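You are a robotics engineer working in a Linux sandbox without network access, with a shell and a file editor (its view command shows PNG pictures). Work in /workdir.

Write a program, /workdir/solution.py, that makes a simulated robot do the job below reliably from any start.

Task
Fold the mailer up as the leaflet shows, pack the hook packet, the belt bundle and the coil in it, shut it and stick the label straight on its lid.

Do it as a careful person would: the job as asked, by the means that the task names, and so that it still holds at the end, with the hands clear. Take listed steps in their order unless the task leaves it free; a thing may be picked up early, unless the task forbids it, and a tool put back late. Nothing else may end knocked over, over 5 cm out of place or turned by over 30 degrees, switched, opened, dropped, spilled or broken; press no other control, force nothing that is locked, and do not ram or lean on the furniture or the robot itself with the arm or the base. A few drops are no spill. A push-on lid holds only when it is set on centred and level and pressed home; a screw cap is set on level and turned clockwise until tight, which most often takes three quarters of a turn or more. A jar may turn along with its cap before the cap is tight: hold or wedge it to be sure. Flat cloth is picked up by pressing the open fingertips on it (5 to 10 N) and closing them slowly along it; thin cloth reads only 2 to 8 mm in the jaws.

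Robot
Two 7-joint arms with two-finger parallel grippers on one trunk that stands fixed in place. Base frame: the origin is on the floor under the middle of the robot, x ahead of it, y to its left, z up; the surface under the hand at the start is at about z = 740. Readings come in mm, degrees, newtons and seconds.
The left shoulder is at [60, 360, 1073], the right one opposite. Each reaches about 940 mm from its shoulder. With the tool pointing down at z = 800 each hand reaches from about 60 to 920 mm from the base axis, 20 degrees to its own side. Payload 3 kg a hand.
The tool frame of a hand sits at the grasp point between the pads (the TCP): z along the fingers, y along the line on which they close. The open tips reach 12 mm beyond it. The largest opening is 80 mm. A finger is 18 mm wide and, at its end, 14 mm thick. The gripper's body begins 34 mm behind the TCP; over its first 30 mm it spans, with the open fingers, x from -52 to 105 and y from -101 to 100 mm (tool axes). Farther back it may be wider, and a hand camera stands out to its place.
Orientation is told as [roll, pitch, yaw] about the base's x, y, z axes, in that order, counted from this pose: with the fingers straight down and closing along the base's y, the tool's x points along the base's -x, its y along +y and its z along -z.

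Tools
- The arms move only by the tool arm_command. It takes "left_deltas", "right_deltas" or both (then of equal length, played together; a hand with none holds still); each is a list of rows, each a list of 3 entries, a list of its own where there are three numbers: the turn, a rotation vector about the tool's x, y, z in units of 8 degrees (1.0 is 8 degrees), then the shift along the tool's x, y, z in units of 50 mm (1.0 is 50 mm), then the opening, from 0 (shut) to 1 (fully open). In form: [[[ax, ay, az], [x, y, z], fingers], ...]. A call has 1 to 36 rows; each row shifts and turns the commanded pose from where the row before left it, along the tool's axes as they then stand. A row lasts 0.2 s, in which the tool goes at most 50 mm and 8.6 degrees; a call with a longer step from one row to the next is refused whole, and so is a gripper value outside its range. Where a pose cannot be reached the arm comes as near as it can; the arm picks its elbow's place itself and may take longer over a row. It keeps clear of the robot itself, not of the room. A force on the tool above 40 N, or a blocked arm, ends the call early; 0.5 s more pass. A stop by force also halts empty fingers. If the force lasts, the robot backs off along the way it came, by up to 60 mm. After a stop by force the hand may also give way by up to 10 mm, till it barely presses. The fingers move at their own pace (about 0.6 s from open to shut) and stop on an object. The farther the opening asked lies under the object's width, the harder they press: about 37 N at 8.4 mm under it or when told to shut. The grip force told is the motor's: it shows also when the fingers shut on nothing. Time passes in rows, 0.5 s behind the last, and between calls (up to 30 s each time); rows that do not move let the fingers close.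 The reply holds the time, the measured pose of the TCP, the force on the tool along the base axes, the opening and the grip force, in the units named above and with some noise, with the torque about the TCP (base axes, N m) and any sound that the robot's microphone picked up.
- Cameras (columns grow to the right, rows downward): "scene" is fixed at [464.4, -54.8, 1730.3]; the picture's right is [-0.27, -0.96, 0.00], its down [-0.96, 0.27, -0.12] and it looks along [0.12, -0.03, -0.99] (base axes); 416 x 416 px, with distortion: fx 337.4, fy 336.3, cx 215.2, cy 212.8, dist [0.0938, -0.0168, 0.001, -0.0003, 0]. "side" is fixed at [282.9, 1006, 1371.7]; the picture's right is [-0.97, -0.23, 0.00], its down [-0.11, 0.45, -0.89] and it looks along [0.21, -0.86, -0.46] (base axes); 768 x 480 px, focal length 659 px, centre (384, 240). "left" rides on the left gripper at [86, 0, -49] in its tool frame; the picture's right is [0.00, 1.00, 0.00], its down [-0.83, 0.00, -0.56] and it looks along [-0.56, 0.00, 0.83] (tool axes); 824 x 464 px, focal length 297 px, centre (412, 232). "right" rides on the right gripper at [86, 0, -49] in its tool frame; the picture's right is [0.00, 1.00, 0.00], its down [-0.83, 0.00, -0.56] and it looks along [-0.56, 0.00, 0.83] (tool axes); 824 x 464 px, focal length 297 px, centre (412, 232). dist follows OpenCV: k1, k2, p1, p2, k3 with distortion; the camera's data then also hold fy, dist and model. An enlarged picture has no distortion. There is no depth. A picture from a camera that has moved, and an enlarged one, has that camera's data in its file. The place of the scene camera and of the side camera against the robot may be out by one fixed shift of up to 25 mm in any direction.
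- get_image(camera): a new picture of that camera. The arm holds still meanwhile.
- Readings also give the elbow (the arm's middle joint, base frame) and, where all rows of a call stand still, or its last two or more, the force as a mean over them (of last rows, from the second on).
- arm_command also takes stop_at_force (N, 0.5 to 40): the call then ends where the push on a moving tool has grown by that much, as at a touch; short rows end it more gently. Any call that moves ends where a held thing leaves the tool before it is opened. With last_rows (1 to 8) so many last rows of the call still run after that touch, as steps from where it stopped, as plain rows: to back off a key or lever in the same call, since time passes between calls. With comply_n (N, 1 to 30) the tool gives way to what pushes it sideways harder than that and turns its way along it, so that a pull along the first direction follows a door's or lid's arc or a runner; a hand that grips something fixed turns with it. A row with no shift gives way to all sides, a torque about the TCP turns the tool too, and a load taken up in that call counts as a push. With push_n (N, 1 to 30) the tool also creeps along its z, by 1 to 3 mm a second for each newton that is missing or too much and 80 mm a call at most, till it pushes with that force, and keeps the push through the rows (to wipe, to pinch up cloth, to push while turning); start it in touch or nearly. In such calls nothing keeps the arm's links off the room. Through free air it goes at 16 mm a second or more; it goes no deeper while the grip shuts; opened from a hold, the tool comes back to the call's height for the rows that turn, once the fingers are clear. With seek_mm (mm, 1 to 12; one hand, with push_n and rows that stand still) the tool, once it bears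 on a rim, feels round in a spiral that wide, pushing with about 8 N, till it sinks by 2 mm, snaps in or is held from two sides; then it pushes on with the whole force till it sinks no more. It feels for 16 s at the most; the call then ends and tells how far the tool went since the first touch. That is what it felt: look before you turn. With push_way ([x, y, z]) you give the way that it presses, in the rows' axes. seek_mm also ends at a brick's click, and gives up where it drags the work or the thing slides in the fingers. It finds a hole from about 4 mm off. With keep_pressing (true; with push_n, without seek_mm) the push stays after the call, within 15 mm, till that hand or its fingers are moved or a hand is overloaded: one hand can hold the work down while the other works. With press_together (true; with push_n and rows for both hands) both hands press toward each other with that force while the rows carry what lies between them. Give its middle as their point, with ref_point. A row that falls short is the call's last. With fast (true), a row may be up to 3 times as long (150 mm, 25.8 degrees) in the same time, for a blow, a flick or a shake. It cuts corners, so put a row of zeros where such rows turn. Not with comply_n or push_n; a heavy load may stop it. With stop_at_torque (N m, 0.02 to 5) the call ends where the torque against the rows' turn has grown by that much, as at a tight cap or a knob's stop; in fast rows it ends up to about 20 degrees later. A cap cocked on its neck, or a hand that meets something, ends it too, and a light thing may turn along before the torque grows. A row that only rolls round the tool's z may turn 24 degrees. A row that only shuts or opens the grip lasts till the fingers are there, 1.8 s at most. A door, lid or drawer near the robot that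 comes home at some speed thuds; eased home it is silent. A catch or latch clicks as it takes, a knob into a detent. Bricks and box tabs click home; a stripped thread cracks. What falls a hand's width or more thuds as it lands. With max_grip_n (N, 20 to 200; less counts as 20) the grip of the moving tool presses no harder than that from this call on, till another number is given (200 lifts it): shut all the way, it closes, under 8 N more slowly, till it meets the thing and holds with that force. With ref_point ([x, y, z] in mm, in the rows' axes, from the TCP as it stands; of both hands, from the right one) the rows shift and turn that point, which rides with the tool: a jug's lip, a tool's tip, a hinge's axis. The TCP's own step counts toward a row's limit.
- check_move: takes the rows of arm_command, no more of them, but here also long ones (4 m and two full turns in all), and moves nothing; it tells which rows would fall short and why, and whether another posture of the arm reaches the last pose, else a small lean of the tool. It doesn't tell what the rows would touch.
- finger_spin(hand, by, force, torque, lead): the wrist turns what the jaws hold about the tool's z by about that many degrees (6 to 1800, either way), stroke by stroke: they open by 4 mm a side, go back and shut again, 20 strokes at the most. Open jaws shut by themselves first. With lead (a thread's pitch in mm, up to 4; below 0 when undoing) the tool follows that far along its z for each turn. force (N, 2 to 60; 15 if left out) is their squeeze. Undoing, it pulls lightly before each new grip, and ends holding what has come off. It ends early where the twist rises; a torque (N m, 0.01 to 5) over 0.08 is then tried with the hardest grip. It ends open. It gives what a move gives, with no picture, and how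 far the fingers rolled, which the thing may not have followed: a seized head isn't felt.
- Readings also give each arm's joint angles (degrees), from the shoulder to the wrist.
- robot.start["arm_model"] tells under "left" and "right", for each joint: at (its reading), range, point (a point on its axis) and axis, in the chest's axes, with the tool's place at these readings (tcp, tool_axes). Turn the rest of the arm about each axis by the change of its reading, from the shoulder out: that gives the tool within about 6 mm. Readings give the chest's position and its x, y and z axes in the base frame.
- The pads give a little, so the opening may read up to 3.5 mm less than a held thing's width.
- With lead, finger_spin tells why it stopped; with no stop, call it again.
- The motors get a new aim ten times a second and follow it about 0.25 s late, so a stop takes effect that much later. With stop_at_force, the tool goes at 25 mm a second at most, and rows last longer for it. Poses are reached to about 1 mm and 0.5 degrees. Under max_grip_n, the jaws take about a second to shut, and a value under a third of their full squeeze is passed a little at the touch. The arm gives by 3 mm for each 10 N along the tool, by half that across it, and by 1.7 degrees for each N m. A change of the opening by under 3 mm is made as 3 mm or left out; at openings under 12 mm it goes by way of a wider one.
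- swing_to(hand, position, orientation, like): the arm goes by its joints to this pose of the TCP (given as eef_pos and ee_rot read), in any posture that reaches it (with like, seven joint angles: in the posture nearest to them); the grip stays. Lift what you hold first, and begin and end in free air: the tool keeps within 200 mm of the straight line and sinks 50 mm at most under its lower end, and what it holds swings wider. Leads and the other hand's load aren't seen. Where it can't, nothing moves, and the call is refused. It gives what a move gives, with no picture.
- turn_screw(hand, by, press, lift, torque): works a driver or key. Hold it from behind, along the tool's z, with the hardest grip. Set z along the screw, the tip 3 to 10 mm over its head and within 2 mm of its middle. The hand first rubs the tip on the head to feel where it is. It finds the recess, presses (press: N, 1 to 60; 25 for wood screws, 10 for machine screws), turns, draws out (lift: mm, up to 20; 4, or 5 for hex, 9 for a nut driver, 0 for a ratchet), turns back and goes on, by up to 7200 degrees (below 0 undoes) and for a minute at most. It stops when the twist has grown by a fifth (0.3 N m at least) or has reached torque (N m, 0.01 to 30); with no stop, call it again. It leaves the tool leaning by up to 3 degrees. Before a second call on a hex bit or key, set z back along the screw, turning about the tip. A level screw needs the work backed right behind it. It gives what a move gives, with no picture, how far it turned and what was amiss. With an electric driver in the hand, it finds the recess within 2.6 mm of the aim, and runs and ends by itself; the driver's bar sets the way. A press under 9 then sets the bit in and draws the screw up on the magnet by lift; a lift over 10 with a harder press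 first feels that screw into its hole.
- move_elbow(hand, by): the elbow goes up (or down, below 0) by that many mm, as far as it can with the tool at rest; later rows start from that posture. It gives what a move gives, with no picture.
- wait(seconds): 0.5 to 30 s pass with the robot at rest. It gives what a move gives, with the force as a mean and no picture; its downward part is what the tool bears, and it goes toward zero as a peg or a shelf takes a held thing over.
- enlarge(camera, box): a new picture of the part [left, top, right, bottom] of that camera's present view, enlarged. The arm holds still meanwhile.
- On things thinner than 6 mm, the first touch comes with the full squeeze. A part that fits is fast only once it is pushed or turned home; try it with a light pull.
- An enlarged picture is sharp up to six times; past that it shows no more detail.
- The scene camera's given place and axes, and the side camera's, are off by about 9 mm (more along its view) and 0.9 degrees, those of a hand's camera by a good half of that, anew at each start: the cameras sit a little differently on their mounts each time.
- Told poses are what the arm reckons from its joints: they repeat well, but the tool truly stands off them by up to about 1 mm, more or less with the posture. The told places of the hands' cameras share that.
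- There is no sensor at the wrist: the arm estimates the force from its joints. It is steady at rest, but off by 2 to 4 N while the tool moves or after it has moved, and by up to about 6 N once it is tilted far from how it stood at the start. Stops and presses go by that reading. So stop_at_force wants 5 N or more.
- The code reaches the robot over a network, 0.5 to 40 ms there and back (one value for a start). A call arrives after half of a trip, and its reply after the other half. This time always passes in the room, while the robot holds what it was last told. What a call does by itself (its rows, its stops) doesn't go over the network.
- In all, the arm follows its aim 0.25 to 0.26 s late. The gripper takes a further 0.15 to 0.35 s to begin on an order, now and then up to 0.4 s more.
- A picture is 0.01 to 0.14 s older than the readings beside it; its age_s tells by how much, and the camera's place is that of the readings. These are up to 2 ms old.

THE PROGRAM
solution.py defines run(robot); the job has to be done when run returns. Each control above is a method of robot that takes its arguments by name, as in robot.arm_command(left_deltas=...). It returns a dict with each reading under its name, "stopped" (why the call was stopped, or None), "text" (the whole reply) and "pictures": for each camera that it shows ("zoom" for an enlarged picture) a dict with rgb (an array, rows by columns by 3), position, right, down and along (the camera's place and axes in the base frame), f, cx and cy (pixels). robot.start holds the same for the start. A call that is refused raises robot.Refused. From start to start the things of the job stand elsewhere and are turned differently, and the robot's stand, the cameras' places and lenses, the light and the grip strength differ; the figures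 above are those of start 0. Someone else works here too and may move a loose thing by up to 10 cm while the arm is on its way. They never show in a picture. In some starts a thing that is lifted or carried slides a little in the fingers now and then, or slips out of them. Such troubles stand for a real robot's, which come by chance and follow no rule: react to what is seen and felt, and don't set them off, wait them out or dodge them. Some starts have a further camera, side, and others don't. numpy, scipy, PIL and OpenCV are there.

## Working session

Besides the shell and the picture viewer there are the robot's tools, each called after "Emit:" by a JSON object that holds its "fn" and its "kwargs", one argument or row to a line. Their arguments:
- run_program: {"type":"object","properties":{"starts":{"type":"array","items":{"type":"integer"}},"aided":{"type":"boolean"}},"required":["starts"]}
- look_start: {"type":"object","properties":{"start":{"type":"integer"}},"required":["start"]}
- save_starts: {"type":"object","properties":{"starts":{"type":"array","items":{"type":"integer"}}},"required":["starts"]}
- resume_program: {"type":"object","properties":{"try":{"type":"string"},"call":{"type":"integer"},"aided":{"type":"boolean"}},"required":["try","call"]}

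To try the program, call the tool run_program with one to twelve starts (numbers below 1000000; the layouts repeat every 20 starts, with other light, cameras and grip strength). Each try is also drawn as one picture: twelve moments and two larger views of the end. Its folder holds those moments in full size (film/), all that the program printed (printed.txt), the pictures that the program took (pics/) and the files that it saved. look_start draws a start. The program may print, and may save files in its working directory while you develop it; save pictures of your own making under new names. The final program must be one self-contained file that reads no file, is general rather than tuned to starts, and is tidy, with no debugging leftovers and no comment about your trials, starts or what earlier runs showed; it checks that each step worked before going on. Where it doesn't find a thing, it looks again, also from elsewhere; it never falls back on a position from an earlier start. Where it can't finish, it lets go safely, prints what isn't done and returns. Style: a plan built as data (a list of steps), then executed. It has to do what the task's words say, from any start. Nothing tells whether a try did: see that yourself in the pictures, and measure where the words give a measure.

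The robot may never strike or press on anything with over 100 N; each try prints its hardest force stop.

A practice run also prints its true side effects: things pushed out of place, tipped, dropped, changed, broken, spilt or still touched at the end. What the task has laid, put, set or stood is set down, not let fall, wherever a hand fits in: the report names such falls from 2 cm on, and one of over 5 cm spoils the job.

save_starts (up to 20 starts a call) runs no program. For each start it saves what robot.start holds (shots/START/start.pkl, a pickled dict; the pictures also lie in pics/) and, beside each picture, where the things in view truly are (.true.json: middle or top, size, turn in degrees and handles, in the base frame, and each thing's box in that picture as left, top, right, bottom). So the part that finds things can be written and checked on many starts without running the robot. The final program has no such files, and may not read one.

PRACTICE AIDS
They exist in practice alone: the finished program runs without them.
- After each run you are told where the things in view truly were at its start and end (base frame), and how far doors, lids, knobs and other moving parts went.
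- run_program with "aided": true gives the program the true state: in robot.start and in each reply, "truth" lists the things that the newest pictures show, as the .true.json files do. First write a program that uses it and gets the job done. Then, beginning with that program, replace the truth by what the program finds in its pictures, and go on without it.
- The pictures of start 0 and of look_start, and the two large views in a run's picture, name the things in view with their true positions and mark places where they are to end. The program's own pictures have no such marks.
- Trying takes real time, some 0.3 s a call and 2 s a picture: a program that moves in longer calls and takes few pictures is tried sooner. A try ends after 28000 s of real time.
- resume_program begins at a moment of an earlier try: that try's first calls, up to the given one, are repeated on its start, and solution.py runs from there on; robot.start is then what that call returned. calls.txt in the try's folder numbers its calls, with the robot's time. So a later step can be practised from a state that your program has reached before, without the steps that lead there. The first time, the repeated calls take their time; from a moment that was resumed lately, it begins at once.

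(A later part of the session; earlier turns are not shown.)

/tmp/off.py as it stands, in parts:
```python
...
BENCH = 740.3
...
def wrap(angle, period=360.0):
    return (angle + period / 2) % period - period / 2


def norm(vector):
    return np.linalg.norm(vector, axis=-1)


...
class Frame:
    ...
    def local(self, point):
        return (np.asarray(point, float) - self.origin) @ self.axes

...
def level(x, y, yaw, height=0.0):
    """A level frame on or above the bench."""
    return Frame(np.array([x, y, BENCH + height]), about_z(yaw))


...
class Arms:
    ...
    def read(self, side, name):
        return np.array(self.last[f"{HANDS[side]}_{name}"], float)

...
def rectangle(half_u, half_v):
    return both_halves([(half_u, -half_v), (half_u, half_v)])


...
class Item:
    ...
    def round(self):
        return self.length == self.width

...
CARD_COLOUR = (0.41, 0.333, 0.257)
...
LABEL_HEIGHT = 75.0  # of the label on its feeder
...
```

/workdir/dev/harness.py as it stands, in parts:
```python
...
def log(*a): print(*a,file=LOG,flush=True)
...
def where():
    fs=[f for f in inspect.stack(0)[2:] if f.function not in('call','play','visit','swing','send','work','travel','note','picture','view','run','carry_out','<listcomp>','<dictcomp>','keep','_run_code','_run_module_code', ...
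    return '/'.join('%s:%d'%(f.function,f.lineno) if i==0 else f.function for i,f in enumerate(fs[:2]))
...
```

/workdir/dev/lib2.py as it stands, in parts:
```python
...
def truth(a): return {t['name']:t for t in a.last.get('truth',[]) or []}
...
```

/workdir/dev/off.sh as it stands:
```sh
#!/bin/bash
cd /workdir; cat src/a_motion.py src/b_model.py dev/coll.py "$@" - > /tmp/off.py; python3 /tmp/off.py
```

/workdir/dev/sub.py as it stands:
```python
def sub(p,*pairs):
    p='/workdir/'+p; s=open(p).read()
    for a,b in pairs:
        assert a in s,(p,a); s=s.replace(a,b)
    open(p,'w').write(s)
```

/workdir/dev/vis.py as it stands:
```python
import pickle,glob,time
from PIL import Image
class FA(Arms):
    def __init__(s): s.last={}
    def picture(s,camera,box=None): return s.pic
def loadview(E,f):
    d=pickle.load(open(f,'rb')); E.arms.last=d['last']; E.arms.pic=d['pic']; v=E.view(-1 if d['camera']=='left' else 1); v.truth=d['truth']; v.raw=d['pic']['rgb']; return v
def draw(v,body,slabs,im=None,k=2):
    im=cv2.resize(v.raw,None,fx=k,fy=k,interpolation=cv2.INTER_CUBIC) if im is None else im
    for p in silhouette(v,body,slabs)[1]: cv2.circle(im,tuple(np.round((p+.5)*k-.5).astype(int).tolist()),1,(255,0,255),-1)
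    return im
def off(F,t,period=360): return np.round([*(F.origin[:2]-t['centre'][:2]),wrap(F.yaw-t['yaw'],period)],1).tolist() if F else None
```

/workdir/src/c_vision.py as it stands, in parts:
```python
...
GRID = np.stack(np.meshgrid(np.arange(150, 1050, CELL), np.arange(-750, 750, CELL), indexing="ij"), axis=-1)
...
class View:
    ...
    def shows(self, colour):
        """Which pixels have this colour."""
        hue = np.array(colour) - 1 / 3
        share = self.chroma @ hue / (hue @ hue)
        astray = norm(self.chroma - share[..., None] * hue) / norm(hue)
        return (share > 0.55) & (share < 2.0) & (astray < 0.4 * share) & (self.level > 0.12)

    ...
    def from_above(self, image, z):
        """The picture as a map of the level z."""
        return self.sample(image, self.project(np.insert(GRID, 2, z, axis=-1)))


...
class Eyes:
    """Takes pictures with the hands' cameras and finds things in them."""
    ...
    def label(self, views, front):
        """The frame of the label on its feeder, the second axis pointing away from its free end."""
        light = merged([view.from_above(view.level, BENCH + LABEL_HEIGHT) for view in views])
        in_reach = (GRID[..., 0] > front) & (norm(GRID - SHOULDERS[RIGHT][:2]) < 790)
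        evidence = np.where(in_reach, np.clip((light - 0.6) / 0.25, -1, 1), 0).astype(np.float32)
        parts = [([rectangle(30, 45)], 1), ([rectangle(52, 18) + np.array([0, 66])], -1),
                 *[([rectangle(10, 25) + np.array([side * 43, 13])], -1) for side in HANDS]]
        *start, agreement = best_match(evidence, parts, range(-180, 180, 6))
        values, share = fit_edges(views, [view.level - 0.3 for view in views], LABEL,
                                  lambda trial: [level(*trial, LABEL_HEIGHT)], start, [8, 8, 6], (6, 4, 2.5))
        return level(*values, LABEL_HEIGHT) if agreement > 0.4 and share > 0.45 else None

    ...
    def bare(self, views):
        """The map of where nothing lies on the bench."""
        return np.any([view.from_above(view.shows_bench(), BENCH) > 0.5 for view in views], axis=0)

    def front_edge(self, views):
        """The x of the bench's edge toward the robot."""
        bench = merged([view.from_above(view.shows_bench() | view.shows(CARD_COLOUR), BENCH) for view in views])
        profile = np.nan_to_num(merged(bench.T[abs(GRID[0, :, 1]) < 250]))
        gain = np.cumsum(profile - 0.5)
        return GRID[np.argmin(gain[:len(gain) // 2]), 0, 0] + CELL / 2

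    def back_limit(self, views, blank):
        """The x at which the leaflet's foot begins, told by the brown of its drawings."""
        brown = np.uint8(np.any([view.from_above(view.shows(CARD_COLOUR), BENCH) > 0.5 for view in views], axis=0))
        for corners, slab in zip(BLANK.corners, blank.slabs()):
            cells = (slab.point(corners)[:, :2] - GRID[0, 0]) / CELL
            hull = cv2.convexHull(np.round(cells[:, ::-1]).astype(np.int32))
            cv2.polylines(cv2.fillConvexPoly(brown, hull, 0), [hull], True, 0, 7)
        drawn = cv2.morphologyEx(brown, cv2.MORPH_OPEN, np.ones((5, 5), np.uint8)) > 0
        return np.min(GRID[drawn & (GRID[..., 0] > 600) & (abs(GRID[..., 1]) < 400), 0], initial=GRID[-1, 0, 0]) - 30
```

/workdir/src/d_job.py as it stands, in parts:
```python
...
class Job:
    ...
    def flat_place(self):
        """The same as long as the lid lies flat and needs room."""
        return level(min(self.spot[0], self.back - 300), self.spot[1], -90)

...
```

View /workdir/dev/t.png

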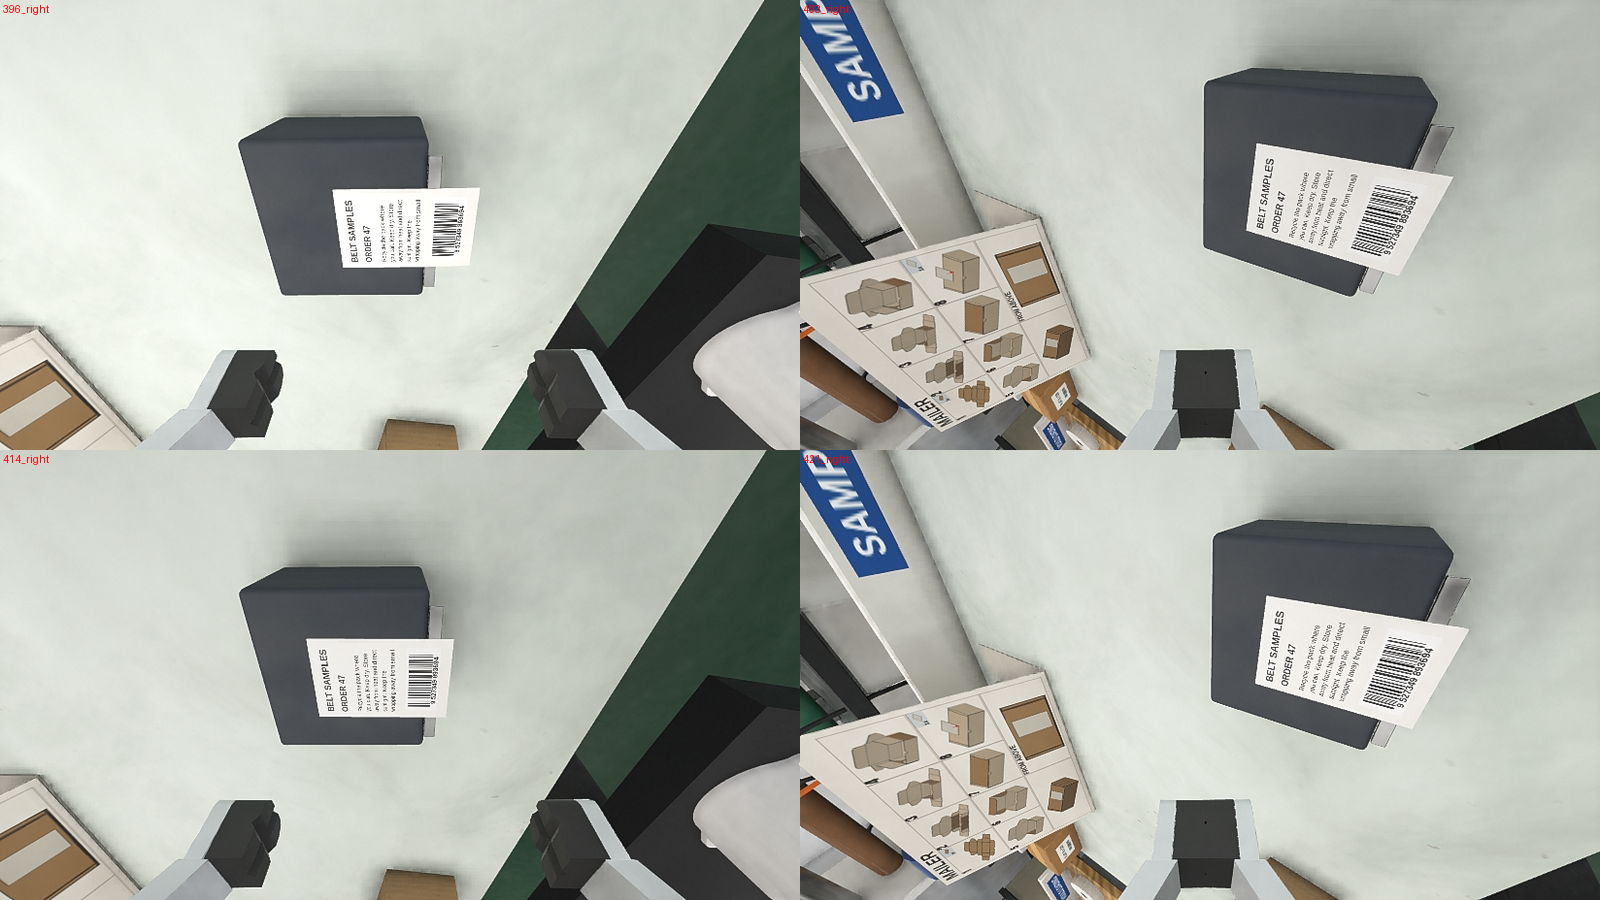

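```bash
cd /workdir; grep -h LABEL_ON runs/084_*/log.txt | tr '\n' ' '; echo; grep -H FLAPCHECK runs/084_*/log.txt | sed 's/runs.084_//; s/.log.txt//' | cut -c1-150; for r in 40 47 35; do echo == $r; dev/L 084_start$r 15 60 170 | sed -E 's/J\[[^]]*\] ?//g' | grep -B3 '!! ' ; done; cat dev/harness.py | sed -n 1,200p | grep -n "def dev_run" -A45
```

```text
LABEL_ON None LABEL_ON [-0.37189835  5.05100357  0.70758097] LABEL_ON [-0.33239573 -1.43342481  0.37597446] LABEL_ON [ 0.33723436  0.40364506 -0.33015302] LABEL_ON [ 3.04552927  1.13486585 -0.44640772] LABEL_ON None LABEL_ON None LABEL_ON None LABEL_ON [-2.06098534  0.24806748  0.54674121] LABEL_ON [0.54458437 2.55902041 0.94816166] LABEL_ON [1.29800191 1.09178632 0.25904044] LABEL_ON [-0.4092079   1.81704297  0.54998959] LABEL_ON [ 0.90588259 -1.22459536  0.36194439] LABEL_ON [-1.13694879 -1.14509585 -0.04938648] 
start23:FLAPCHECK 100 share 0.94
start25:FLAPCHECK 102 share 0.95
start29:FLAPCHECK 102 share 0.91
start35:FLAPCHECK 106 share 0.94
start39:FLAPCHECK 102 share 0.85
start40:FLAPCHECK 102 share 0.98
start47:FLAPCHECK 102 share 0.93
start48:FLAPCHECK 102 share 0.94
start50:FLAPCHECK 101 share 0.91
start53:FLAPCHECK 103 share 0.90
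start57:FLAPCHECK 105 share 0.89
== 40
320 784.2 leave:330/catch_flap L[3,1,0] w40.3 m6 R[-2,-2,8] w33.2 >461,-10,741 y-90 t0 Li=94
321 785.5 leave:331/catch_flap L[4,1,0] w40.3 >460,-10,741 y-90 t0 
322 788.4 tuck_flap:1547/shut_lid L[2,0,-1] w40.3 >460,-10,741 y-90 t0 ba=91 stopped in row 7 (right hand): the held thing left the tool
!! Trouble at 'shut the lid': stopped in row 7 (right hand): the held thing left the tool
== 47
333 841.6 catch_flap:1533/tuck_flap L[-4,-2,22] w9.4 m6 R[-2,-2,2] w55.0 >468,-10,741 y-90 t0 
334 848.2 catch_flap:1534/tuck_flap L[-2,-2,20] w9.4 m6 R[0,-2,6] w33.1 >468,-10,741 y-90 t0 li=1 fl=126
335 850.0 leave:330/catch_flap L[-1,-2,2] w40.4 m6 >467,-10,741 y-90 t0 Li=92 stopped in row 1 (right hand): the held thing left the tool
!! Trouble at 'shut the lid': stopped in row 1 (right hand): the held thing left the tool
--
349 877.8 catch_flap:1533/tuck_flap L[0,-2,17] w9.4 m6 R[0,-1,3] w55.0 >468,-11,741 y-90 t0 
350 884.7 catch_flap:1534/tuck_flap L[-1,1,17] w9.4 m6 R[0,-3,3] w33.1 >467,-11,742 y-90 t0 li=4 fl=128
351 886.5 leave:330/catch_flap L[-1,1,2] w40.4 m6 >467,-10,741 y-90 t0  stopped in row 1 (right hand): the held thing left the tool
!! Trouble at 'shut the lid': stopped in row 1 (right hand): the held thing left the tool
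== 35
353 832.9 catch_flap:1533/tuck_flap L[-3,-3,18] w9.4 m6 R[2,0,0] w55.0 >460,-10,741 y-90 t0 
354 839.9 catch_flap:1534/tuck_flap L[-2,-2,17] w9.4 m6 R[0,0,6] w33.5 m2 >460,-10,741 y-90 t0 li=1 fl=125
355 840.8 leave:330/catch_flap L[-2,-1,-1] w40.3 m6 >457,-10,741 y-90 t0 fl=139 stopped in row 1 (right hand): the held thing left the tool
!! Trouble at 'shut the lid': stopped in row 1 (right hand): the held thing left the tool
--
370 874.2 catch_flap:1534/tuck_flap R[2,-2,-1] w30.9 >459,-10,742 y-91 t0 li=4 fl=132 stopped in row 26 (right hand): the held thing left the 
371 875.9 catch_flap:1534/tuck_flap L[-4,-1,15] w9.4 m6 R[1,-1,2] w33.1 >459,-10,741 y-90 t0 fl=127
372 877.8 leave:330/catch_flap L[0,-1,-1] w40.4 m6 >459,-10,741 y-90 t0 Li=95 stopped in row 1 (right hand): the held thing left the tool
!! Trouble at 'shut the lid': stopped in row 1 (right hand): the held thing left the tool
49:def dev_run(robot,first=0,last=99,state=None,truth_folds=True,truth_pose=False,after=None):
50-    global LOG
51-    LOG=open('log.txt','w'); t0=time.time(); saved=state and pickle.load(open('/workdir/runs/'+state,'rb'))
52-    R=Rec(robot,saved['n'] if saved else 0); job=R.job=Job(R)
53-    if saved:
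54-        thaw=lambda v: Frame(v[1],v[2]) if isinstance(v,tuple) and v[:1]==('F',) else v
55-        for k,v in saved['job'].items(): setattr(job,k,thaw(v))
56-        job.mailer=Mailer(thaw(saved['frame']),saved['folds']); job.items={i:thaw(saved['items'][i.name]) for i in ITEMS}; job.packed={i for i in ITEMS if i.name in saved['packed']}
57-        job.eyes.mount,job.eyes.cast=saved['eyes'][:2]; R.truth={**saved['truth'],**R.truth}; first=saved['next']
58-    find=Job.find_mailer
59-    def find_mailer(job,views):
60-        guess=dict(job.mailer.folds); doubts=dict(job.doubts); t=time.time()
61-        fit=job.eyes.mailer
62-        shares=[]
63-        def spy(*a,**k): r=fit(*a,**k); shares.append(round(float(r[1]),2)); return r
64-        job.eyes.mailer=spy; ok=find(job,views); del job.eyes.mailer
65-        m=R.truth.get('mailer'); F=job.mailer.frame; tf=tfolds(R)
66-        log('LOOK',ok,shares,'%.1fs'%(time.time()-t),'at',np.round([*F.origin[:2],F.yaw],1).tolist(),*(['off',np.round([*(F.origin[:2]-m['centre'][:2]),wrap(F.yaw-m['yaw'])],1).tolist(),'tilt',m['tilt'],'|',' '.join('%s %.0f/%s'%(short(k),job.mailer.angle(k),'%.0f'%tf[k] if k in tf and R.truth[NAMES[k]]['at']>R.last['time']-6 else '?') for k in doubts),'| true',ftext(tf)] if m else [ftext(job.mailer.folds)]))
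67-        joints(job.arms)
68-        if m and truth_folds:
69-            job.mailer.folds={**job.mailer.folds,**tfolds(R,6)}; job.doubts={}
70-            if truth_pose or not ok or norm(F.origin[:2]-m['centre'][:2])>5: job.mailer.frame=level(*m['centre'][:2],m['yaw']); log('  pose from truth')
71-            return True
72-        return ok
73-    if R.FAKE: robot.patch(globals(),job)
74-    else: Job.find_mailer=find_mailer
75-    em=Eyes.mailer
76-    def mailer_(e,views,guess,doubts,*a):
77-        r=em(e,views,guess,doubts,*a)
78-        if list(doubts)==['flap'] and len(views)==1: log('FLAPCHECK %.0f share %.2f'%(r[0].angle('flap'),r[1]))
79-        return r
80-    if not R.FAKE: Eyes.mailer=mailer_
81-    lo=Eyes.label_on
82-    def label_on(*a): r=lo(*a); log('LABEL_ON',r); return r
83-    if not R.FAKE: Eyes.label_on=label_on
84-    import builtins
85-    globals()['print']=lambda *a,**k: builtins.print(*a,**k) if 'file' in k else (builtins.print(*a,**k),log('!!',*a))
86-    try:
87-        for index,step in enumerate(PLAN):
88-            if not first<=index<=last: continue
89-            R.tag=step.name; log('== %d %s'%(index,step.name)); carry_out(job,step)
90-            if index==0:
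91-                log('edge',job.edge,'back',job.back,'spot',job.spot,'mount',{s:np.round(m,1).tolist() for s,m in job.eyes.mount.items()})
92-                for n,F in [(i.name,f) for i,f in job.items.items()]+[('label',job.label)]:
93-                    if n in R.truth: log('  ',n,np.round([*(F.origin[:2]-R.truth[n]['centre'][:2]),wrap(F.yaw-R.truth[n]['yaw'],180)],1).tolist())
94-            for i in ITEMS+[None]:
```

```bash
cd /workdir; sed -n '/    def send/,/    def picture/p' src/a_motion.py; sed -n '/^def fork/,/^LABEL_PLACE/p' src/e_steps.py
```

```text
    def send(self, paths, despite=(), **options):
        """Plays the paths, going on twice at most after stops of the given kinds; gives the reason if it ends early."""
        rows, resumed = self.poses(paths), 0
        while count := max(map(len, rows.values())):
            resting = {side: [(*self.aim[side], self.gap[side])] * count for side in HANDS}
            stopped = self.play({side: poses[:36] for side, poses in rows.items()}, **options)
            if not stopped:
                rows = {side: poses[36:] for side, poses in rows.items()}
            elif resumed < 2 and any(kind in stopped for kind in despite):
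                rows, done, resumed = {**resting, **rows}, int(re.search(r"row (\d+)", stopped)[1]), resumed + 1
                rejoin = self.poses({side: [Way(*poses[done - 1], rows=4)] for side, poses in rows.items()})
                rows = {side: rejoin[side] + poses[done:] for side, poses in rows.items()}
            else:
                return stopped
        return None

    def work(self, paths, despite=(JOLT,)):
        """A move that touches things on its way; card that snaps over may jolt the hand."""
        stopped = self.send(paths, despite)
        if stopped:
            raise Failed(stopped)

    def travel(self, paths):
        """A move that ends in free air, where the hands have to arrive."""
        self.work({side: [uncramped(side, way) for way in path] for side, path in paths.items()}, despite=())
        goals = {side: Way(*self.aim[side]) for side in paths}
        for attempt in range(3):
            late = [side for side in paths if self.miss(side) > 1.8]
            if not late:
                return
            if attempt:
                self.aim.update({side: self.pose(side) for side in late})
            self.work({side: [goals[side], Way()] for side in late}, despite=())
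        if any(self.miss(side) > 4 for side in paths):
            raise Failed("a hand did not get where it was sent")

    def swing(self, side, posture):
        """Goes to the hand's aim by the joints, in the posture nearest to the given one."""
        point, axes = self.aim[side]
        angles = Rotation.from_matrix(axes @ TOOL_DOWN).as_euler("xyz", degrees=True)
        with suppress(self.robot.Refused):
            self.note(self.robot.swing_to(hand=HANDS[side], position=point.tolist(),
                                          orientation=angles.tolist(), like=list(posture)))

    def visit(self, ways):
        """Goes to waypoints high over the bench; an arm that has wound itself up swings there anew."""
        ways = {side: uncramped(side, way) for side, way in ways.items()}
        self.send({side: [way, Way()] for side, way in ways.items()})
        for side, way in ways.items():
            if norm(self.pose(side)[0] - way.point) > 15:
                self.aim[side] = (way.point, way.axes)
                self.swing(side, ELBOW_UP)
                self.aim[side] = self.pose(side)

    def bear_down(self, side, give=5.5):
        """Lowers a hand until its arm gives by so many mm, at about 3 N each; returns the pose in which it rests."""
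        for _ in range(4):
            missing = give - self.give(side)[2]
            if missing < 1:
                break
            self.work({side: [Way(self.aim[side][0] - missing * UP, rows=4)]})
        return Way(self.aim[side][0] + give * UP, self.aim[side][1])

    def take(self, side, way):
        """Comes in along the fingers and shuts them on card."""
        self.travel({side: [way.back(80), way]})
        self.work({side: [Way(gap=20, rows=3), Way(gap=0, rows=5)]})
        self.check_grip(side)

    def check_grip(self, side):
        if self.width(side) < 1.2:
            raise Failed("there is no card in the fingers")

    def leave(self, side, gap=30, distance=70):
        """Opens the fingers and draws them back."""
        self.work({side: [Way(gap=gap, rows=4)]})
        self.travel({side: [Way(*self.aim[side]).back(distance)]})

    def wait(self, seconds):
        self.note(self.robot.wait(seconds=seconds))

    def picture(self, camera, box=None):
def fork(frame, lid, flap, gap, off=0, rows=3):
    """The right hand astride the fold between lid and flap, its near finger on the flap."""
    spot = panel_point("flap", (52, 263, -CARD / 2 - off), {"back": 90, "lid": lid, "flap": flap})
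    return finger_way(frame, NEAR, spot, tool(0, max(lid, 0) - 31, -90), gap, rows=rows)


def catch_flap(job):
    """Bends the flap down with one finger until the other can close in behind the lid; gives the lid's angle."""
    arms, way = job.arms, partial(fork, job.place)
    lid, flap = job.mailer.angle("lid"), job.mailer.angle("flap")
    if lid > 42:
        raise Failed("the lid rests too low for its flap to clear the front wall")
    ahead = min(lid + 20, max(lid, 6))
    caught = np.clip(ahead, 0, 14)
    hold_side(job)
    job.expect({"flap": 70}, 15.0)
    arms.travel({RIGHT: [job.place.way((52, 100, 285), tool(0, -15, -90), 55), way(lid, flap, 55, 30, 1)]})
    arms.work({RIGHT: [way(*place, rows=4) for place in (
        (lid, flap, 55, 6), (ahead, flap + 15, 55), ((ahead + caught) / 2, 97, 55), (caught, 112, 55),
        (caught, 122, 55), (caught, 122, 38), (caught, 128, 33))]}, (JOLT, SNAP))
    if norm(arms.give(RIGHT)) > 5.5:
        raise Failed("the flap has jammed between the fingers")
    arms.leave(LEFT, 40, 60)
    return caught


def tuck_flap(job):
    """Leads the flap in behind the front wall, then rolls the hand over onto the lid and lets the flap go."""
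    arms, frame = job.arms, job.place
    caught = catch_flap(job)
    arms.travel({LEFT: [frame.way((-260, -100, 220), tool(-110))]})
    arms.visit({LEFT: lookout(frame, (0, -70, 60), 180, 45, 400)})
    job.expect({"lid": 40}, 25.0)
    arms.work({RIGHT: [fork(frame, lid, 128, 33) for lid in (caught + 10, 32, 42, 49, 54, 59, 63)]}, (JOLT, SNAP))
    arms.work({RIGHT: [heel(frame, *place) for place in (
        (64, 33, 26), (65, 38, 19), (66, 45, 12), (68, 55, 6), (70, 66, 2), (72, 78, 0))]}, (JOLT, SNAP))
    tucked = Mailer(frame, {**job.mailer.folds, "lid": 71, "flap": 102})
    if job.eyes.mailer([job.eyes.view(LEFT)], tucked, {"flap": 15.0})[0].angle("flap") < 86:
        raise Failed("the flap has come down outside the front wall")


def shut_lid(job):
    """Presses the lid home once its flap is in."""
    arms, frame = job.arms, job.mailer.frame
    if job.mailer.angle("lid") < 62:
        tuck_flap(job)
        frame = job.place
    else:
        arms.travel({RIGHT: [heel(frame, 69, 78, 0).back(70), heel(frame, 69, 78, 0)]})
    job.expect({"lid": 90}, 30.0)
    job.expect({"flap": 90}, 15.0)
    arms.work({RIGHT: [heel(frame, lid, 78, 0) for lid in (78, 86, 92, 95)]})
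    arms.wait(10)
    arms.travel({RIGHT: [Way(arms.aim[RIGHT][0] + 90 * UP)]})


# ---------------------------------------------------------------- the label

LABEL_PLACE = (20.0, 1.5, BOX_HEIGHT)   # right of the middle of the lid, as on the leaflet
```

```bash
cd /workdir; sed -n '/^def survey/,/^def clear/p' src/e_steps.py; sed -n '/    def play/,/    def send/p' src/a_motion.py; sed -n '/^def pack/,/^def fork/p' src/e_steps.py | head -60; sed -n 1,14p runs/084_start44/log.txt | cut -c1-150; ls runs/084_start44/v | head -12 | tr '\n' ' '
```

```text
    def play(self, rows, **options):
        """Sends rows of poses in one call; gives the reason if it was stopped."""
        for side, poses in rows.items():
            options[f"{HANDS[side]}_deltas"] = deltas = []
            for point, axes, gap in poses:
                before, before_axes = self.aim[side]
                deltas.append([(turn_of(before_axes.T @ axes) / 8).tolist(),
                               (before_axes.T @ (point - before) / 50).tolist(), float(np.clip(gap / OPEN, 0, 1))])
                self.aim[side], self.gap[side] = (point, axes), gap
        stopped = self.note(self.robot.arm_command(**options))["stopped"]
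        if stopped:
            self.aim = {side: self.pose(side) for side in HANDS}
        return stopped

    def send(self, paths, despite=(), **options):
== 0 find everything
  1   3.8 views:890/survey L[1,0,0] w79.9 R[1,-5,-1] w79.9 >508,-65,741 y-108 t0 
  4   8.2 views:890/survey L[1,-1,1] w79.9 R[-1,-3,2] w79.9 >508,-65,741 y-108 t0 
  7  14.9 views:890/survey L[1,-2,1] w79.9 R[-1,-1,2] w79.9 >508,-65,741 y-108 t0 
 10  33.5 views:890/survey L[1,0,1] w79.9 R[2,-3,1] w79.9 >508,-65,741 y-108 t0 
 13  55.4 views:890/survey L[0,0,-1] w79.9 R[-2,-4,1] w79.9 >508,-65,741 y-108 t0 
 16  77.5 views:890/look L[1,1,2] w79.9 R[-1,-3,1] w79.9 >508,-65,741 y-108 t0 
LOOK True [0.94] 0.8s at [508.3, -65.2, -108.4] off [0.3, -0.2, -0.4] tilt 0 |  | true 
   J [[18, -3, 2, 128, 17, 52, -80], [11, -8, -8, 132, 16, 56, -96]]
edge 321.25 back 572.5 spot (np.int64(460), 0) mount {-1: [2.6, -1.0, -9.2, 0.2, 0.3, -0.1], 1: [0.6, -4.4, -5.3, 0.0, 0.2, 0.3]}
   belt bundle [0.6, 0.9, 76.2]
   coil [0.0, 1.6, -41.2]
   hook packet [0.3, 0.8, 0.5]
   label [0.5, 0.6, -0.5]
0002.pkl 0003.pkl 0005.pkl 0006.pkl 0008.pkl 0009.pkl 0011.pkl 0012.pkl 0014.pkl 0015.pkl 0017.pkl 0018.pkl 
```

```bash
cd /workdir; grep -n "^def \|^class " src/e_steps.py src/d_job.py | tr '\n' ' '; grep -n "back_limit" -B32 -A12 src/d_job.py src/e_steps.py | cut -d- -f3- | cut -c1-140; cat src/f_plan.py
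```

```text
src/e_steps.py:11:def closing(start, end=0): src/e_steps.py:16:def lift_front(job): src/e_steps.py:45:def fold_front(job): src/e_steps.py:62:def wing_way(frame, back, lid, wing=0, gap=0, rows=3): src/e_steps.py:66:def presser(frame, z, rows=1): src/e_steps.py:71:def lift_wing(job): src/e_steps.py:85:def fold_back(job): src/e_steps.py:124:def hold_front(job, side): src/e_steps.py:135:def hook(frame, side, u, v, z, gap=70, rows=1): src/e_steps.py:140:def nudge_back(job, side): src/e_steps.py:152:def hook_back_ear(job, side): src/e_steps.py:161:def push_ear(job, side, end, wall): src/e_steps.py:184:def fold_ears(job, side): src/e_steps.py:195:def leading(frame, side, u, z, lean=0, gap=70, rows=3): src/e_steps.py:201:def roll_side(job, side, held): src/e_steps.py:214:def gather_side(job, side): src/e_steps.py:225:def lock_side(job, side): src/e_steps.py:245:def fold_side(job, side): src/e_steps.py:272:def hold_side(job): src/e_steps.py:284:def fold_wing(job, side): src/e_steps.py:309:def fold_flap(job): src/e_steps.py:326:def heel(frame, lid, gap, lean, rows=3): src/e_steps.py:332:def fork(frame, lid, flap, gap, off=0, rows=3): src/e_steps.py:338:def catch_flap(job): src/e_steps.py:358:def tuck_flap(job): src/e_steps.py:373:def shut_lid(job): src/e_steps.py:395:def label_way(frame, roll, finger, v, z, lean, gap, up=0.0, rows=3): src/e_steps.py:401:def find_label(job): src/e_steps.py:419:def peel_label(job): src/e_steps.py:440:def hanging(lid, roll, tilt, lean, above=0, gap=0, rows=3): src/e_steps.py:446:def lay_label(job, lid, roll): src/e_steps.py:462:def dab_label(job, lid): src/e_steps.py:470:def stick_label(job): src/e_steps.py:481:def look_at_label(job): src/d_job.py:17:def distance_to(zone, frame, points): src/d_job.py:25:class Job: src/d_job.py:117:def survey(job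): src/d_job.py:136:def choose_spot(job): src/d_job.py:148:def choose_lid_spot(job): src/d_job.py:162:class Cage: src/d_job.py:184:def pose_of(frame): src/d_job.py:189:def between(job, poses, step): src/d_job.py:196:def plan_slide(job): src/d_job.py:214:def at_edge(job): src/d_job.py:220:def slide_blank(job): src/d_job.py:244:def in_the_way(job): src/d_job.py:254:def way_is_clear(job): src/d_job.py:258:def clear_the_way(job): src/d_job.py:278:def over_item(job, item, z, gap=None, rows=1): src/d_job.py:296:def search_item(job, item): src/d_job.py:307:def pick(job, item): src/d_job.py:322:def check_item(job, item): src/d_job.py:327:def pack(job, item): src/d_job.py:350:def look_inside(job): 
    def crowding(self, frame, zones, margin=30.0):
        """Grows as these zones of a frame come within the margin of the feeder."""
        return max(0.0, margin - min(distance_to(zone, frame, self.feeder).min() for zone in zones)) ** 2

    def blank_crowding(self, frame):
        """Grows as the flat blank comes near the feeder, the leaflet or the robot."""
        x = frame.point([(u, v, 0) for us, vs in BLANK_ZONES for u in us for v in vs])[:, 0]
        return self.crowding(frame, BLANK_ZONES) + max(0.0, x.max() + 10 - self.back, ROBOT_FRONT - x.min()) ** 2

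    def let_go(self):
        """Sets down what the hands carry, opens them and lifts them clear, wherever they are."""
        arms = self.arms
        for side in sorted(HANDS, key=lambda side: arms.width(side) < 5):
            arms.aim[side] = arms.pose(side)
            if arms.tip(side)[2] < BENCH + 220:
                if arms.gap[side] == 0 and arms.width(side) > 30:
                    arms.send({side: [Way(np.array([*arms.aim[side][0][:2], BENCH + TIP + 5]))]}, stop_at_force=7)
                arms.send({side: [Way(gap=min(OPEN, arms.width(side) + 30), rows=4)]})
                clear = Way(*arms.aim[side]).back(50)
                arms.send({side: [clear, Way(np.array([*clear.point[:2], BENCH + 260]))]})


def survey(job):
    """Finds the blank, the things to pack, the label and the bounds of the free bench."""
    eyes, views = job.eyes, []
    for count, (x, y, camera, tilt) in enumerate(SURVEY, 1):
        views += job.views({side: lookout(level(x, -side * y, 0), (0, 0, 0), -side * camera, tilt, 420)
                            for side in HANDS})
        blank = count >= 3 and eyes.blank(views)
        job.mailer = blank and eyes.calibrate(views, blank)
        if job.mailer:
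src/d_job.py:126:            job.edge, job.back, job.bare = eyes.front_edge(views), eyes.back_limit(views, job.mailer), eyes.bare(views)
            job.label = eyes.label(views, job.edge)
            job.items = {item: eyes.item(views, item) for item in ITEMS}
            if job.label and all(job.items.values()):
                job.feeder = job.label.point(np.insert(along_outline(FEEDER, 20)[0], 2, 0, axis=1))
                job.spot = choose_spot(job)
                return
    raise Failed("not everything was found")


def choose_spot(job):
    """A work place near the middle at which blank and hands keep clear of the feeder and the left arm has room."""
    def cost(spot):


# ---------------------------------------------------------------- the plan

@dataclass
class Step:
    """Something to do, the check that it is done, the arms' postures for it, and how often to try."""
    name: str
    act: Callable
    done: Callable
    postures: dict
    tries: int = 3
    look: Callable = Job.look


def folded_to(least, *creases):
    return lambda job: all(job.mailer.angle(crease) >= least for crease in creases)


def wall_stands(job, side):
    return side in job.locked and job.mailer.angle(("outer", side)) > 78


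BOTH_UP = {LEFT: ELBOW_UP, RIGHT: ELBOW_UP}
PLAN = [
    Step("find everything", survey, lambda job: job.spot is not None, {}, tries=2),
    Step("move the loose things aside", clear_the_way, way_is_clear, {LEFT: ELBOW_OUT}, tries=5),
    Step("slide the blank to the bench's edge", slide_blank, at_edge, BOTH_UP, tries=6),
    Step("fold the front wall up", fold_front, folded_to(65, "front"), BOTH_UP, tries=6),
    Step("fold the back wall up", fold_back, folded_to(80, "back"), {LEFT: ELBOW_UP, RIGHT: ELBOW_OUT}),
    *[Step(f"fold the {HANDS[side]} ears in", partial(fold_ears, side=side),
           folded_to(EAR_IN, ("front ear", side), ("back ear", side)), {side: ELBOW_IN, -side: ELBOW_OUT})
      for side in (LEFT, RIGHT)],
    *[Step(f"roll and lock the {HANDS[side]} wall", partial(fold_side, side=side),
           partial(wall_stands, side=side), {side: ELBOW_UP, -side: ELBOW_OUT}, tries=4)
      for side in (RIGHT, LEFT)],
    *[Step(f"pack the {item.name}", partial(pack, item=item),
           lambda job, item=item: item in job.packed, {LEFT: ELBOW_OUT}, tries=4, look=look_inside)
      for item in ITEMS],
    Step("fold the left wing in", partial(fold_wing, side=LEFT), folded_to(84, ("wing", LEFT)),
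         {LEFT: ELBOW_UP, RIGHT: ELBOW_OUT}),
    Step("fold the right wing in", partial(fold_wing, side=RIGHT), folded_to(84, ("wing", RIGHT)),
         {LEFT: ELBOW_IN, RIGHT: ELBOW_UP}),
    Step("fold the tuck flap", fold_flap, folded_to(32, "flap"), {LEFT: ELBOW_IN, RIGHT: ELBOW_OUT}),
    Step("shut the lid", shut_lid, folded_to(78, "lid"), {LEFT: ELBOW_IN, RIGHT: ELBOW_OUT}),
    Step("stick the label on", stick_label, lambda job: job.labelled, {RIGHT: ELBOW_OUT}, look=look_at_label),
]


def carry_out(job, step):
    """Acts and looks until the step's check holds; raises Failed if it never does."""
    postures = step.postures
    for _ in range(step.tries):
        if step.done(job):
            return
        try:
            for side, posture in postures.items():
                job.arms.swing(side, posture)
            step.act(job)
        except (Failed, job.arms.robot.Refused) as reason:
            print(f"Trouble at '{step.name}': {reason}")
            job.let_go()
            if BLOCKED in str(reason):
                postures = BOTH_UP if postures is step.postures else step.postures
        if job.mailer:
            step.look(job)
    if not step.done(job):
        raise Failed("the check does not hold")


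def run(robot):
    job = Job(robot)
    for index, step in enumerate(PLAN):
        try:
            carry_out(job, step)
        except (Failed, robot.Refused) as reason:
            job.let_go()
            print(f"Gave up ({reason}). Not done: {'; '.join(rest.name for rest in PLAN[index:])}.")
            return
    print("The mailer is folded, packed, shut and labelled.")
```

```bash
cd /workdir; dev/off.sh src/c_vision.py dev/vis.py <<'E'
E=Eyes(FA()); E.mount={-1: np.array([2.6, -1.0, -9.2, 0.2, 0.3, -0.1]), 1: np.array([0.6, -4.4, -5.3, 0.0, 0.2, 0.3])}
fs=sorted(glob.glob('/workdir/runs/084_start44/v/*.pkl'))[:10]
vs=[loadview(E,f) for f in fs]
ims=[]
for v in vs:
    m=v.from_above(v.shows(CARD_COLOUR),BENCH); im=np.where(np.isnan(m),60,m*255).astype(np.uint8)[::-1,::-1]; ims.append(cv2.resize(im,None,fx=.55,fy=.55,interpolation=cv2.INTER_AREA))
print(GRID.shape,GRID[0,0],GRID[-1,-1])
Image.fromarray(np.vstack([np.hstack(ims[i:i+5]) for i in (0,5)])).save('/workdir/dev/t.png')
E
```

```text
(360, 600, 2) [ 150. -750.] [1047.5  747.5]
```

View /workdir/dev/t.png

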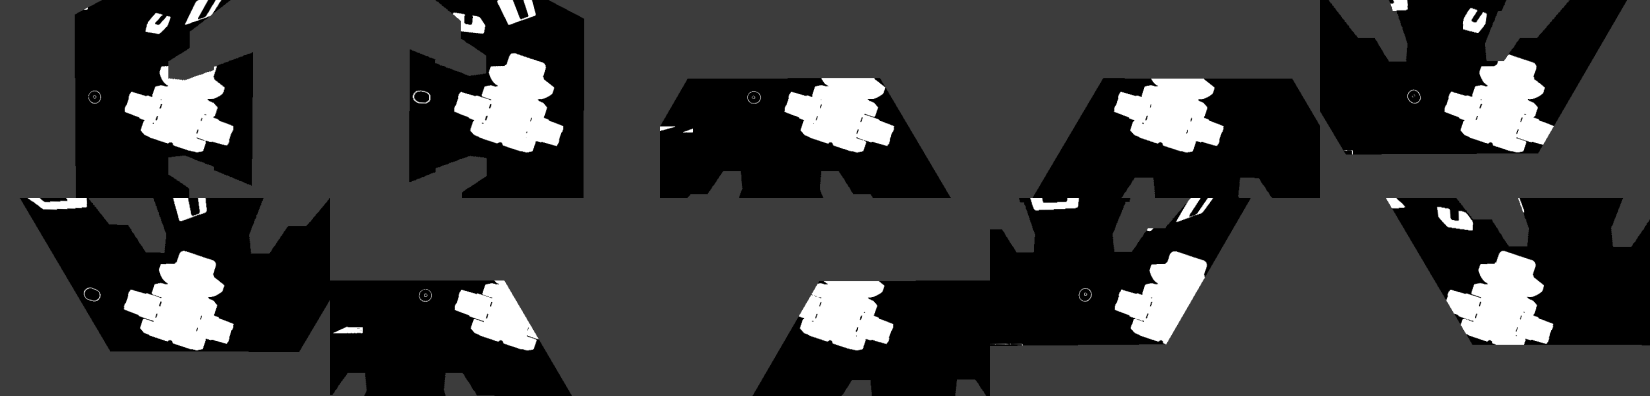

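```bash
cd /workdir; sed -n '/^def over_item/,/^def look_inside/p' src/d_job.py | grep -n "gap\|grip"; grep -n "SNAP" src/*.py | cut -c1-170
python3 - <<'E'
exec(open('/workdir/dev/sub.py').read())
sub('src/c_vision.py',
('def back_limit(self, views, blank):','def back_limit(self, views, blank, items):'),
('''        drawn = cv2.morphologyEx(brown, cv2.MORPH_OPEN, np.ones((5, 5), np.uint8)) > 0
''','''        for frame in items:
            brown[norm(GRID - frame.origin[:2]) < 80] = 0
        drawn = cv2.morphologyEx(brown, cv2.MORPH_OPEN, np.ones((5, 5), np.uint8)) > 0
'''),
('(GRID[..., 0] > 600)','(GRID[..., 0] > 660)'),
('([rectangle(52, 18) + np.array([0, 66])], -1)','([rectangle(52, 11) + np.array([0, 59])], -1)'),
('start, [8, 8, 6], (6, 4, 2.5))\n        return level(*values, LABEL_HEIGHT)','start, [8, 8, 6], (10, 6, 4, 2.5))\n        return level(*values, LABEL_HEIGHT)'))
sub('src/d_job.py',
('''            job.edge, job.back, job.bare = eyes.front_edge(views), eyes.back_limit(views, job.mailer), eyes.bare(views)
''','''            job.edge, job.bare = eyes.front_edge(views), eyes.bare(views)
'''),
('''            if job.label and all(job.items.values()):
''','''            if job.label and all(job.items.values()):
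                job.back = eyes.back_limit(views, job.mailer, job.items.values())
'''),
('level(min(self.spot[0], self.back - 300), self.spot[1], -90)','level(min(self.spot[0], max(self.back - 300, self.edge + 70)), self.spot[1], -90)'))
E
cat > /tmp/lv.py <<'E'
import re,ast
E=Eyes(FA())
for run in ['084_start39','084_start23','080_start31','083_start44','084_start25','084_start29','084_start35','084_start47','084_start48','084_start53','084_start57']:
    txt=open(f'/workdir/runs/{run}/log.txt').read()
    m=re.search(r'^edge (\S+) .*mount (\{.*\})',txt,re.M); E.mount={k:np.array(v) for k,v in ast.literal_eval(m[2]).items()}; E.cast={}
    fs=sorted(glob.glob(f'/workdir/runs/{run}/v/*.pkl')); loadview(E,fs[0]);loadview(E,fs[1])
    n0=int(re.search(r'== 16.*\n *(\d+)',txt)[1]); out=[]
    for f in fs:
        if int(f[-8:-4])<n0: continue
        v=loadview(E,f)
        if v.side!=1 or 'label' not in v.truth: continue
        t=v.truth['label']; P=np.array(E.arms.last['right_eef_pos'])
        if norm(P[:2]-v.truth['label feeder']['centre'][:2])>230: continue
        F=E.label([v],float(m[1])); T=level(*t['centre'][:2],t['yaw'],75)
        out.append('%s %s:%s'%(f[-7:-4],'up' if t['centre'][2]>830 else 'on',None if not F else [*T.local(F.origin)[:2].round(1).tolist(),round(float(wrap(F.yaw-t['yaw'])),1)]))
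    print(run,*out)
E
dev/off.sh src/c_vision.py dev/vis.py < /tmp/lv.py
```

```text
1:def over_item(job, item, z, gap=None, rows=1):
16:    return level(*frame.origin[:2], 0).way((0, 0, z), tool(camera), gap, rows=rows)
39:            arms.work({LEFT: [over(item.grip, rows=7), Way(gap=0, rows=5), over(item.grip + CARRY, rows=3)]})
55:    def way(u, height, gap=None, rows=1):
56:        return frame.way((u, 2, height), axes, gap, rows=rows)
60:    arms.travel({LEFT: [frame.way((-240, -5, item.grip + CARRY), tool(-90))]})
66:    arms.work({LEFT: [way(item.place, z, rows=8), Way(gap=item.width + 6, rows=4)]})
src/a_motion.py:28:JOLT, SNAP, BLOCKED = "passed its limit", "left the tool", "was blocked"   # from the reasons for which a call is stopped
src/e_steps.py:233:        arms.work(astride(z, 7), (JOLT, SNAP))
src/e_steps.py:238:        if arms.send(astride(z, 7), (SNAP,)) or clicked or arms.read(side, "contact_force")[2] > 29:
src/e_steps.py:241:    arms.work(astride(32, 24), (JOLT, SNAP))
src/e_steps.py:260:                      for u, z, gap in ((48, 42, 55), (56, 33, 42), (70, 29, 24))]}, (JOLT, SNAP))
src/e_steps.py:351:        (caught, 122, 55), (caught, 122, 38), (caught, 128, 33))]}, (JOLT, SNAP))
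src/e_steps.py:365:    arms.work({RIGHT: [fork(frame, lid, 128, 33) for lid in (caught + 10, 32, 42, 49, 54, 59, 63)]}, (JOLT, SNAP))
src/e_steps.py:367:        (64, 33, 26), (65, 38, 19), (66, 45, 12), (68, 55, 6), (70, 66, 2), (72, 78, 0))]}, (JOLT, SNAP))
084_start39 347 on:[-0.7, 0.7, 0.6] 353 on:[0.2, -0.1, -0.2] 364 on:[-0.5, 0.2, -0.1] 370 on:[-0.0, -0.0, -0.2] 381 on:[-0.5, -0.1, -0.1] 387 on:[-0.2, 0.2, -0.1]
084_start23 342 on:[0.1, 2.1, -0.2] 348 on:[0.2, 0.1, -0.0] 370 on:None 376 on:[0.2, 1.3, -0.1] 382 up:None 400 on:None
080_start31 345 on:[0.2, 1.7, 0.6] 351 on:[1.2, 1.5, -0.2] 356 on:None 362 on:[0.5, 1.6, -0.1] 368 up:None 389 on:None
083_start44 360 up:None
084_start25 334 on:[0.4, -0.5, -0.2] 340 up:None 359 on:None
084_start29 336 on:[0.1, 0.2, -0.0] 342 up:None 364 on:None
084_start35 405 on:[0.5, 2.0, 0.1] 411 up:None 434 on:None
084_start47 384 on:[-0.8, 1.3, 0.2] 390 up:None
084_start48 376 on:[0.2, 0.5, -0.1] 382 up:None
084_start53 353 on:[0.2, -0.2, -0.3] 359 up:None 380 on:None
084_start57 340 on:[-1.7, 0.6, 0.1] 346 up:None 365 on:None
```

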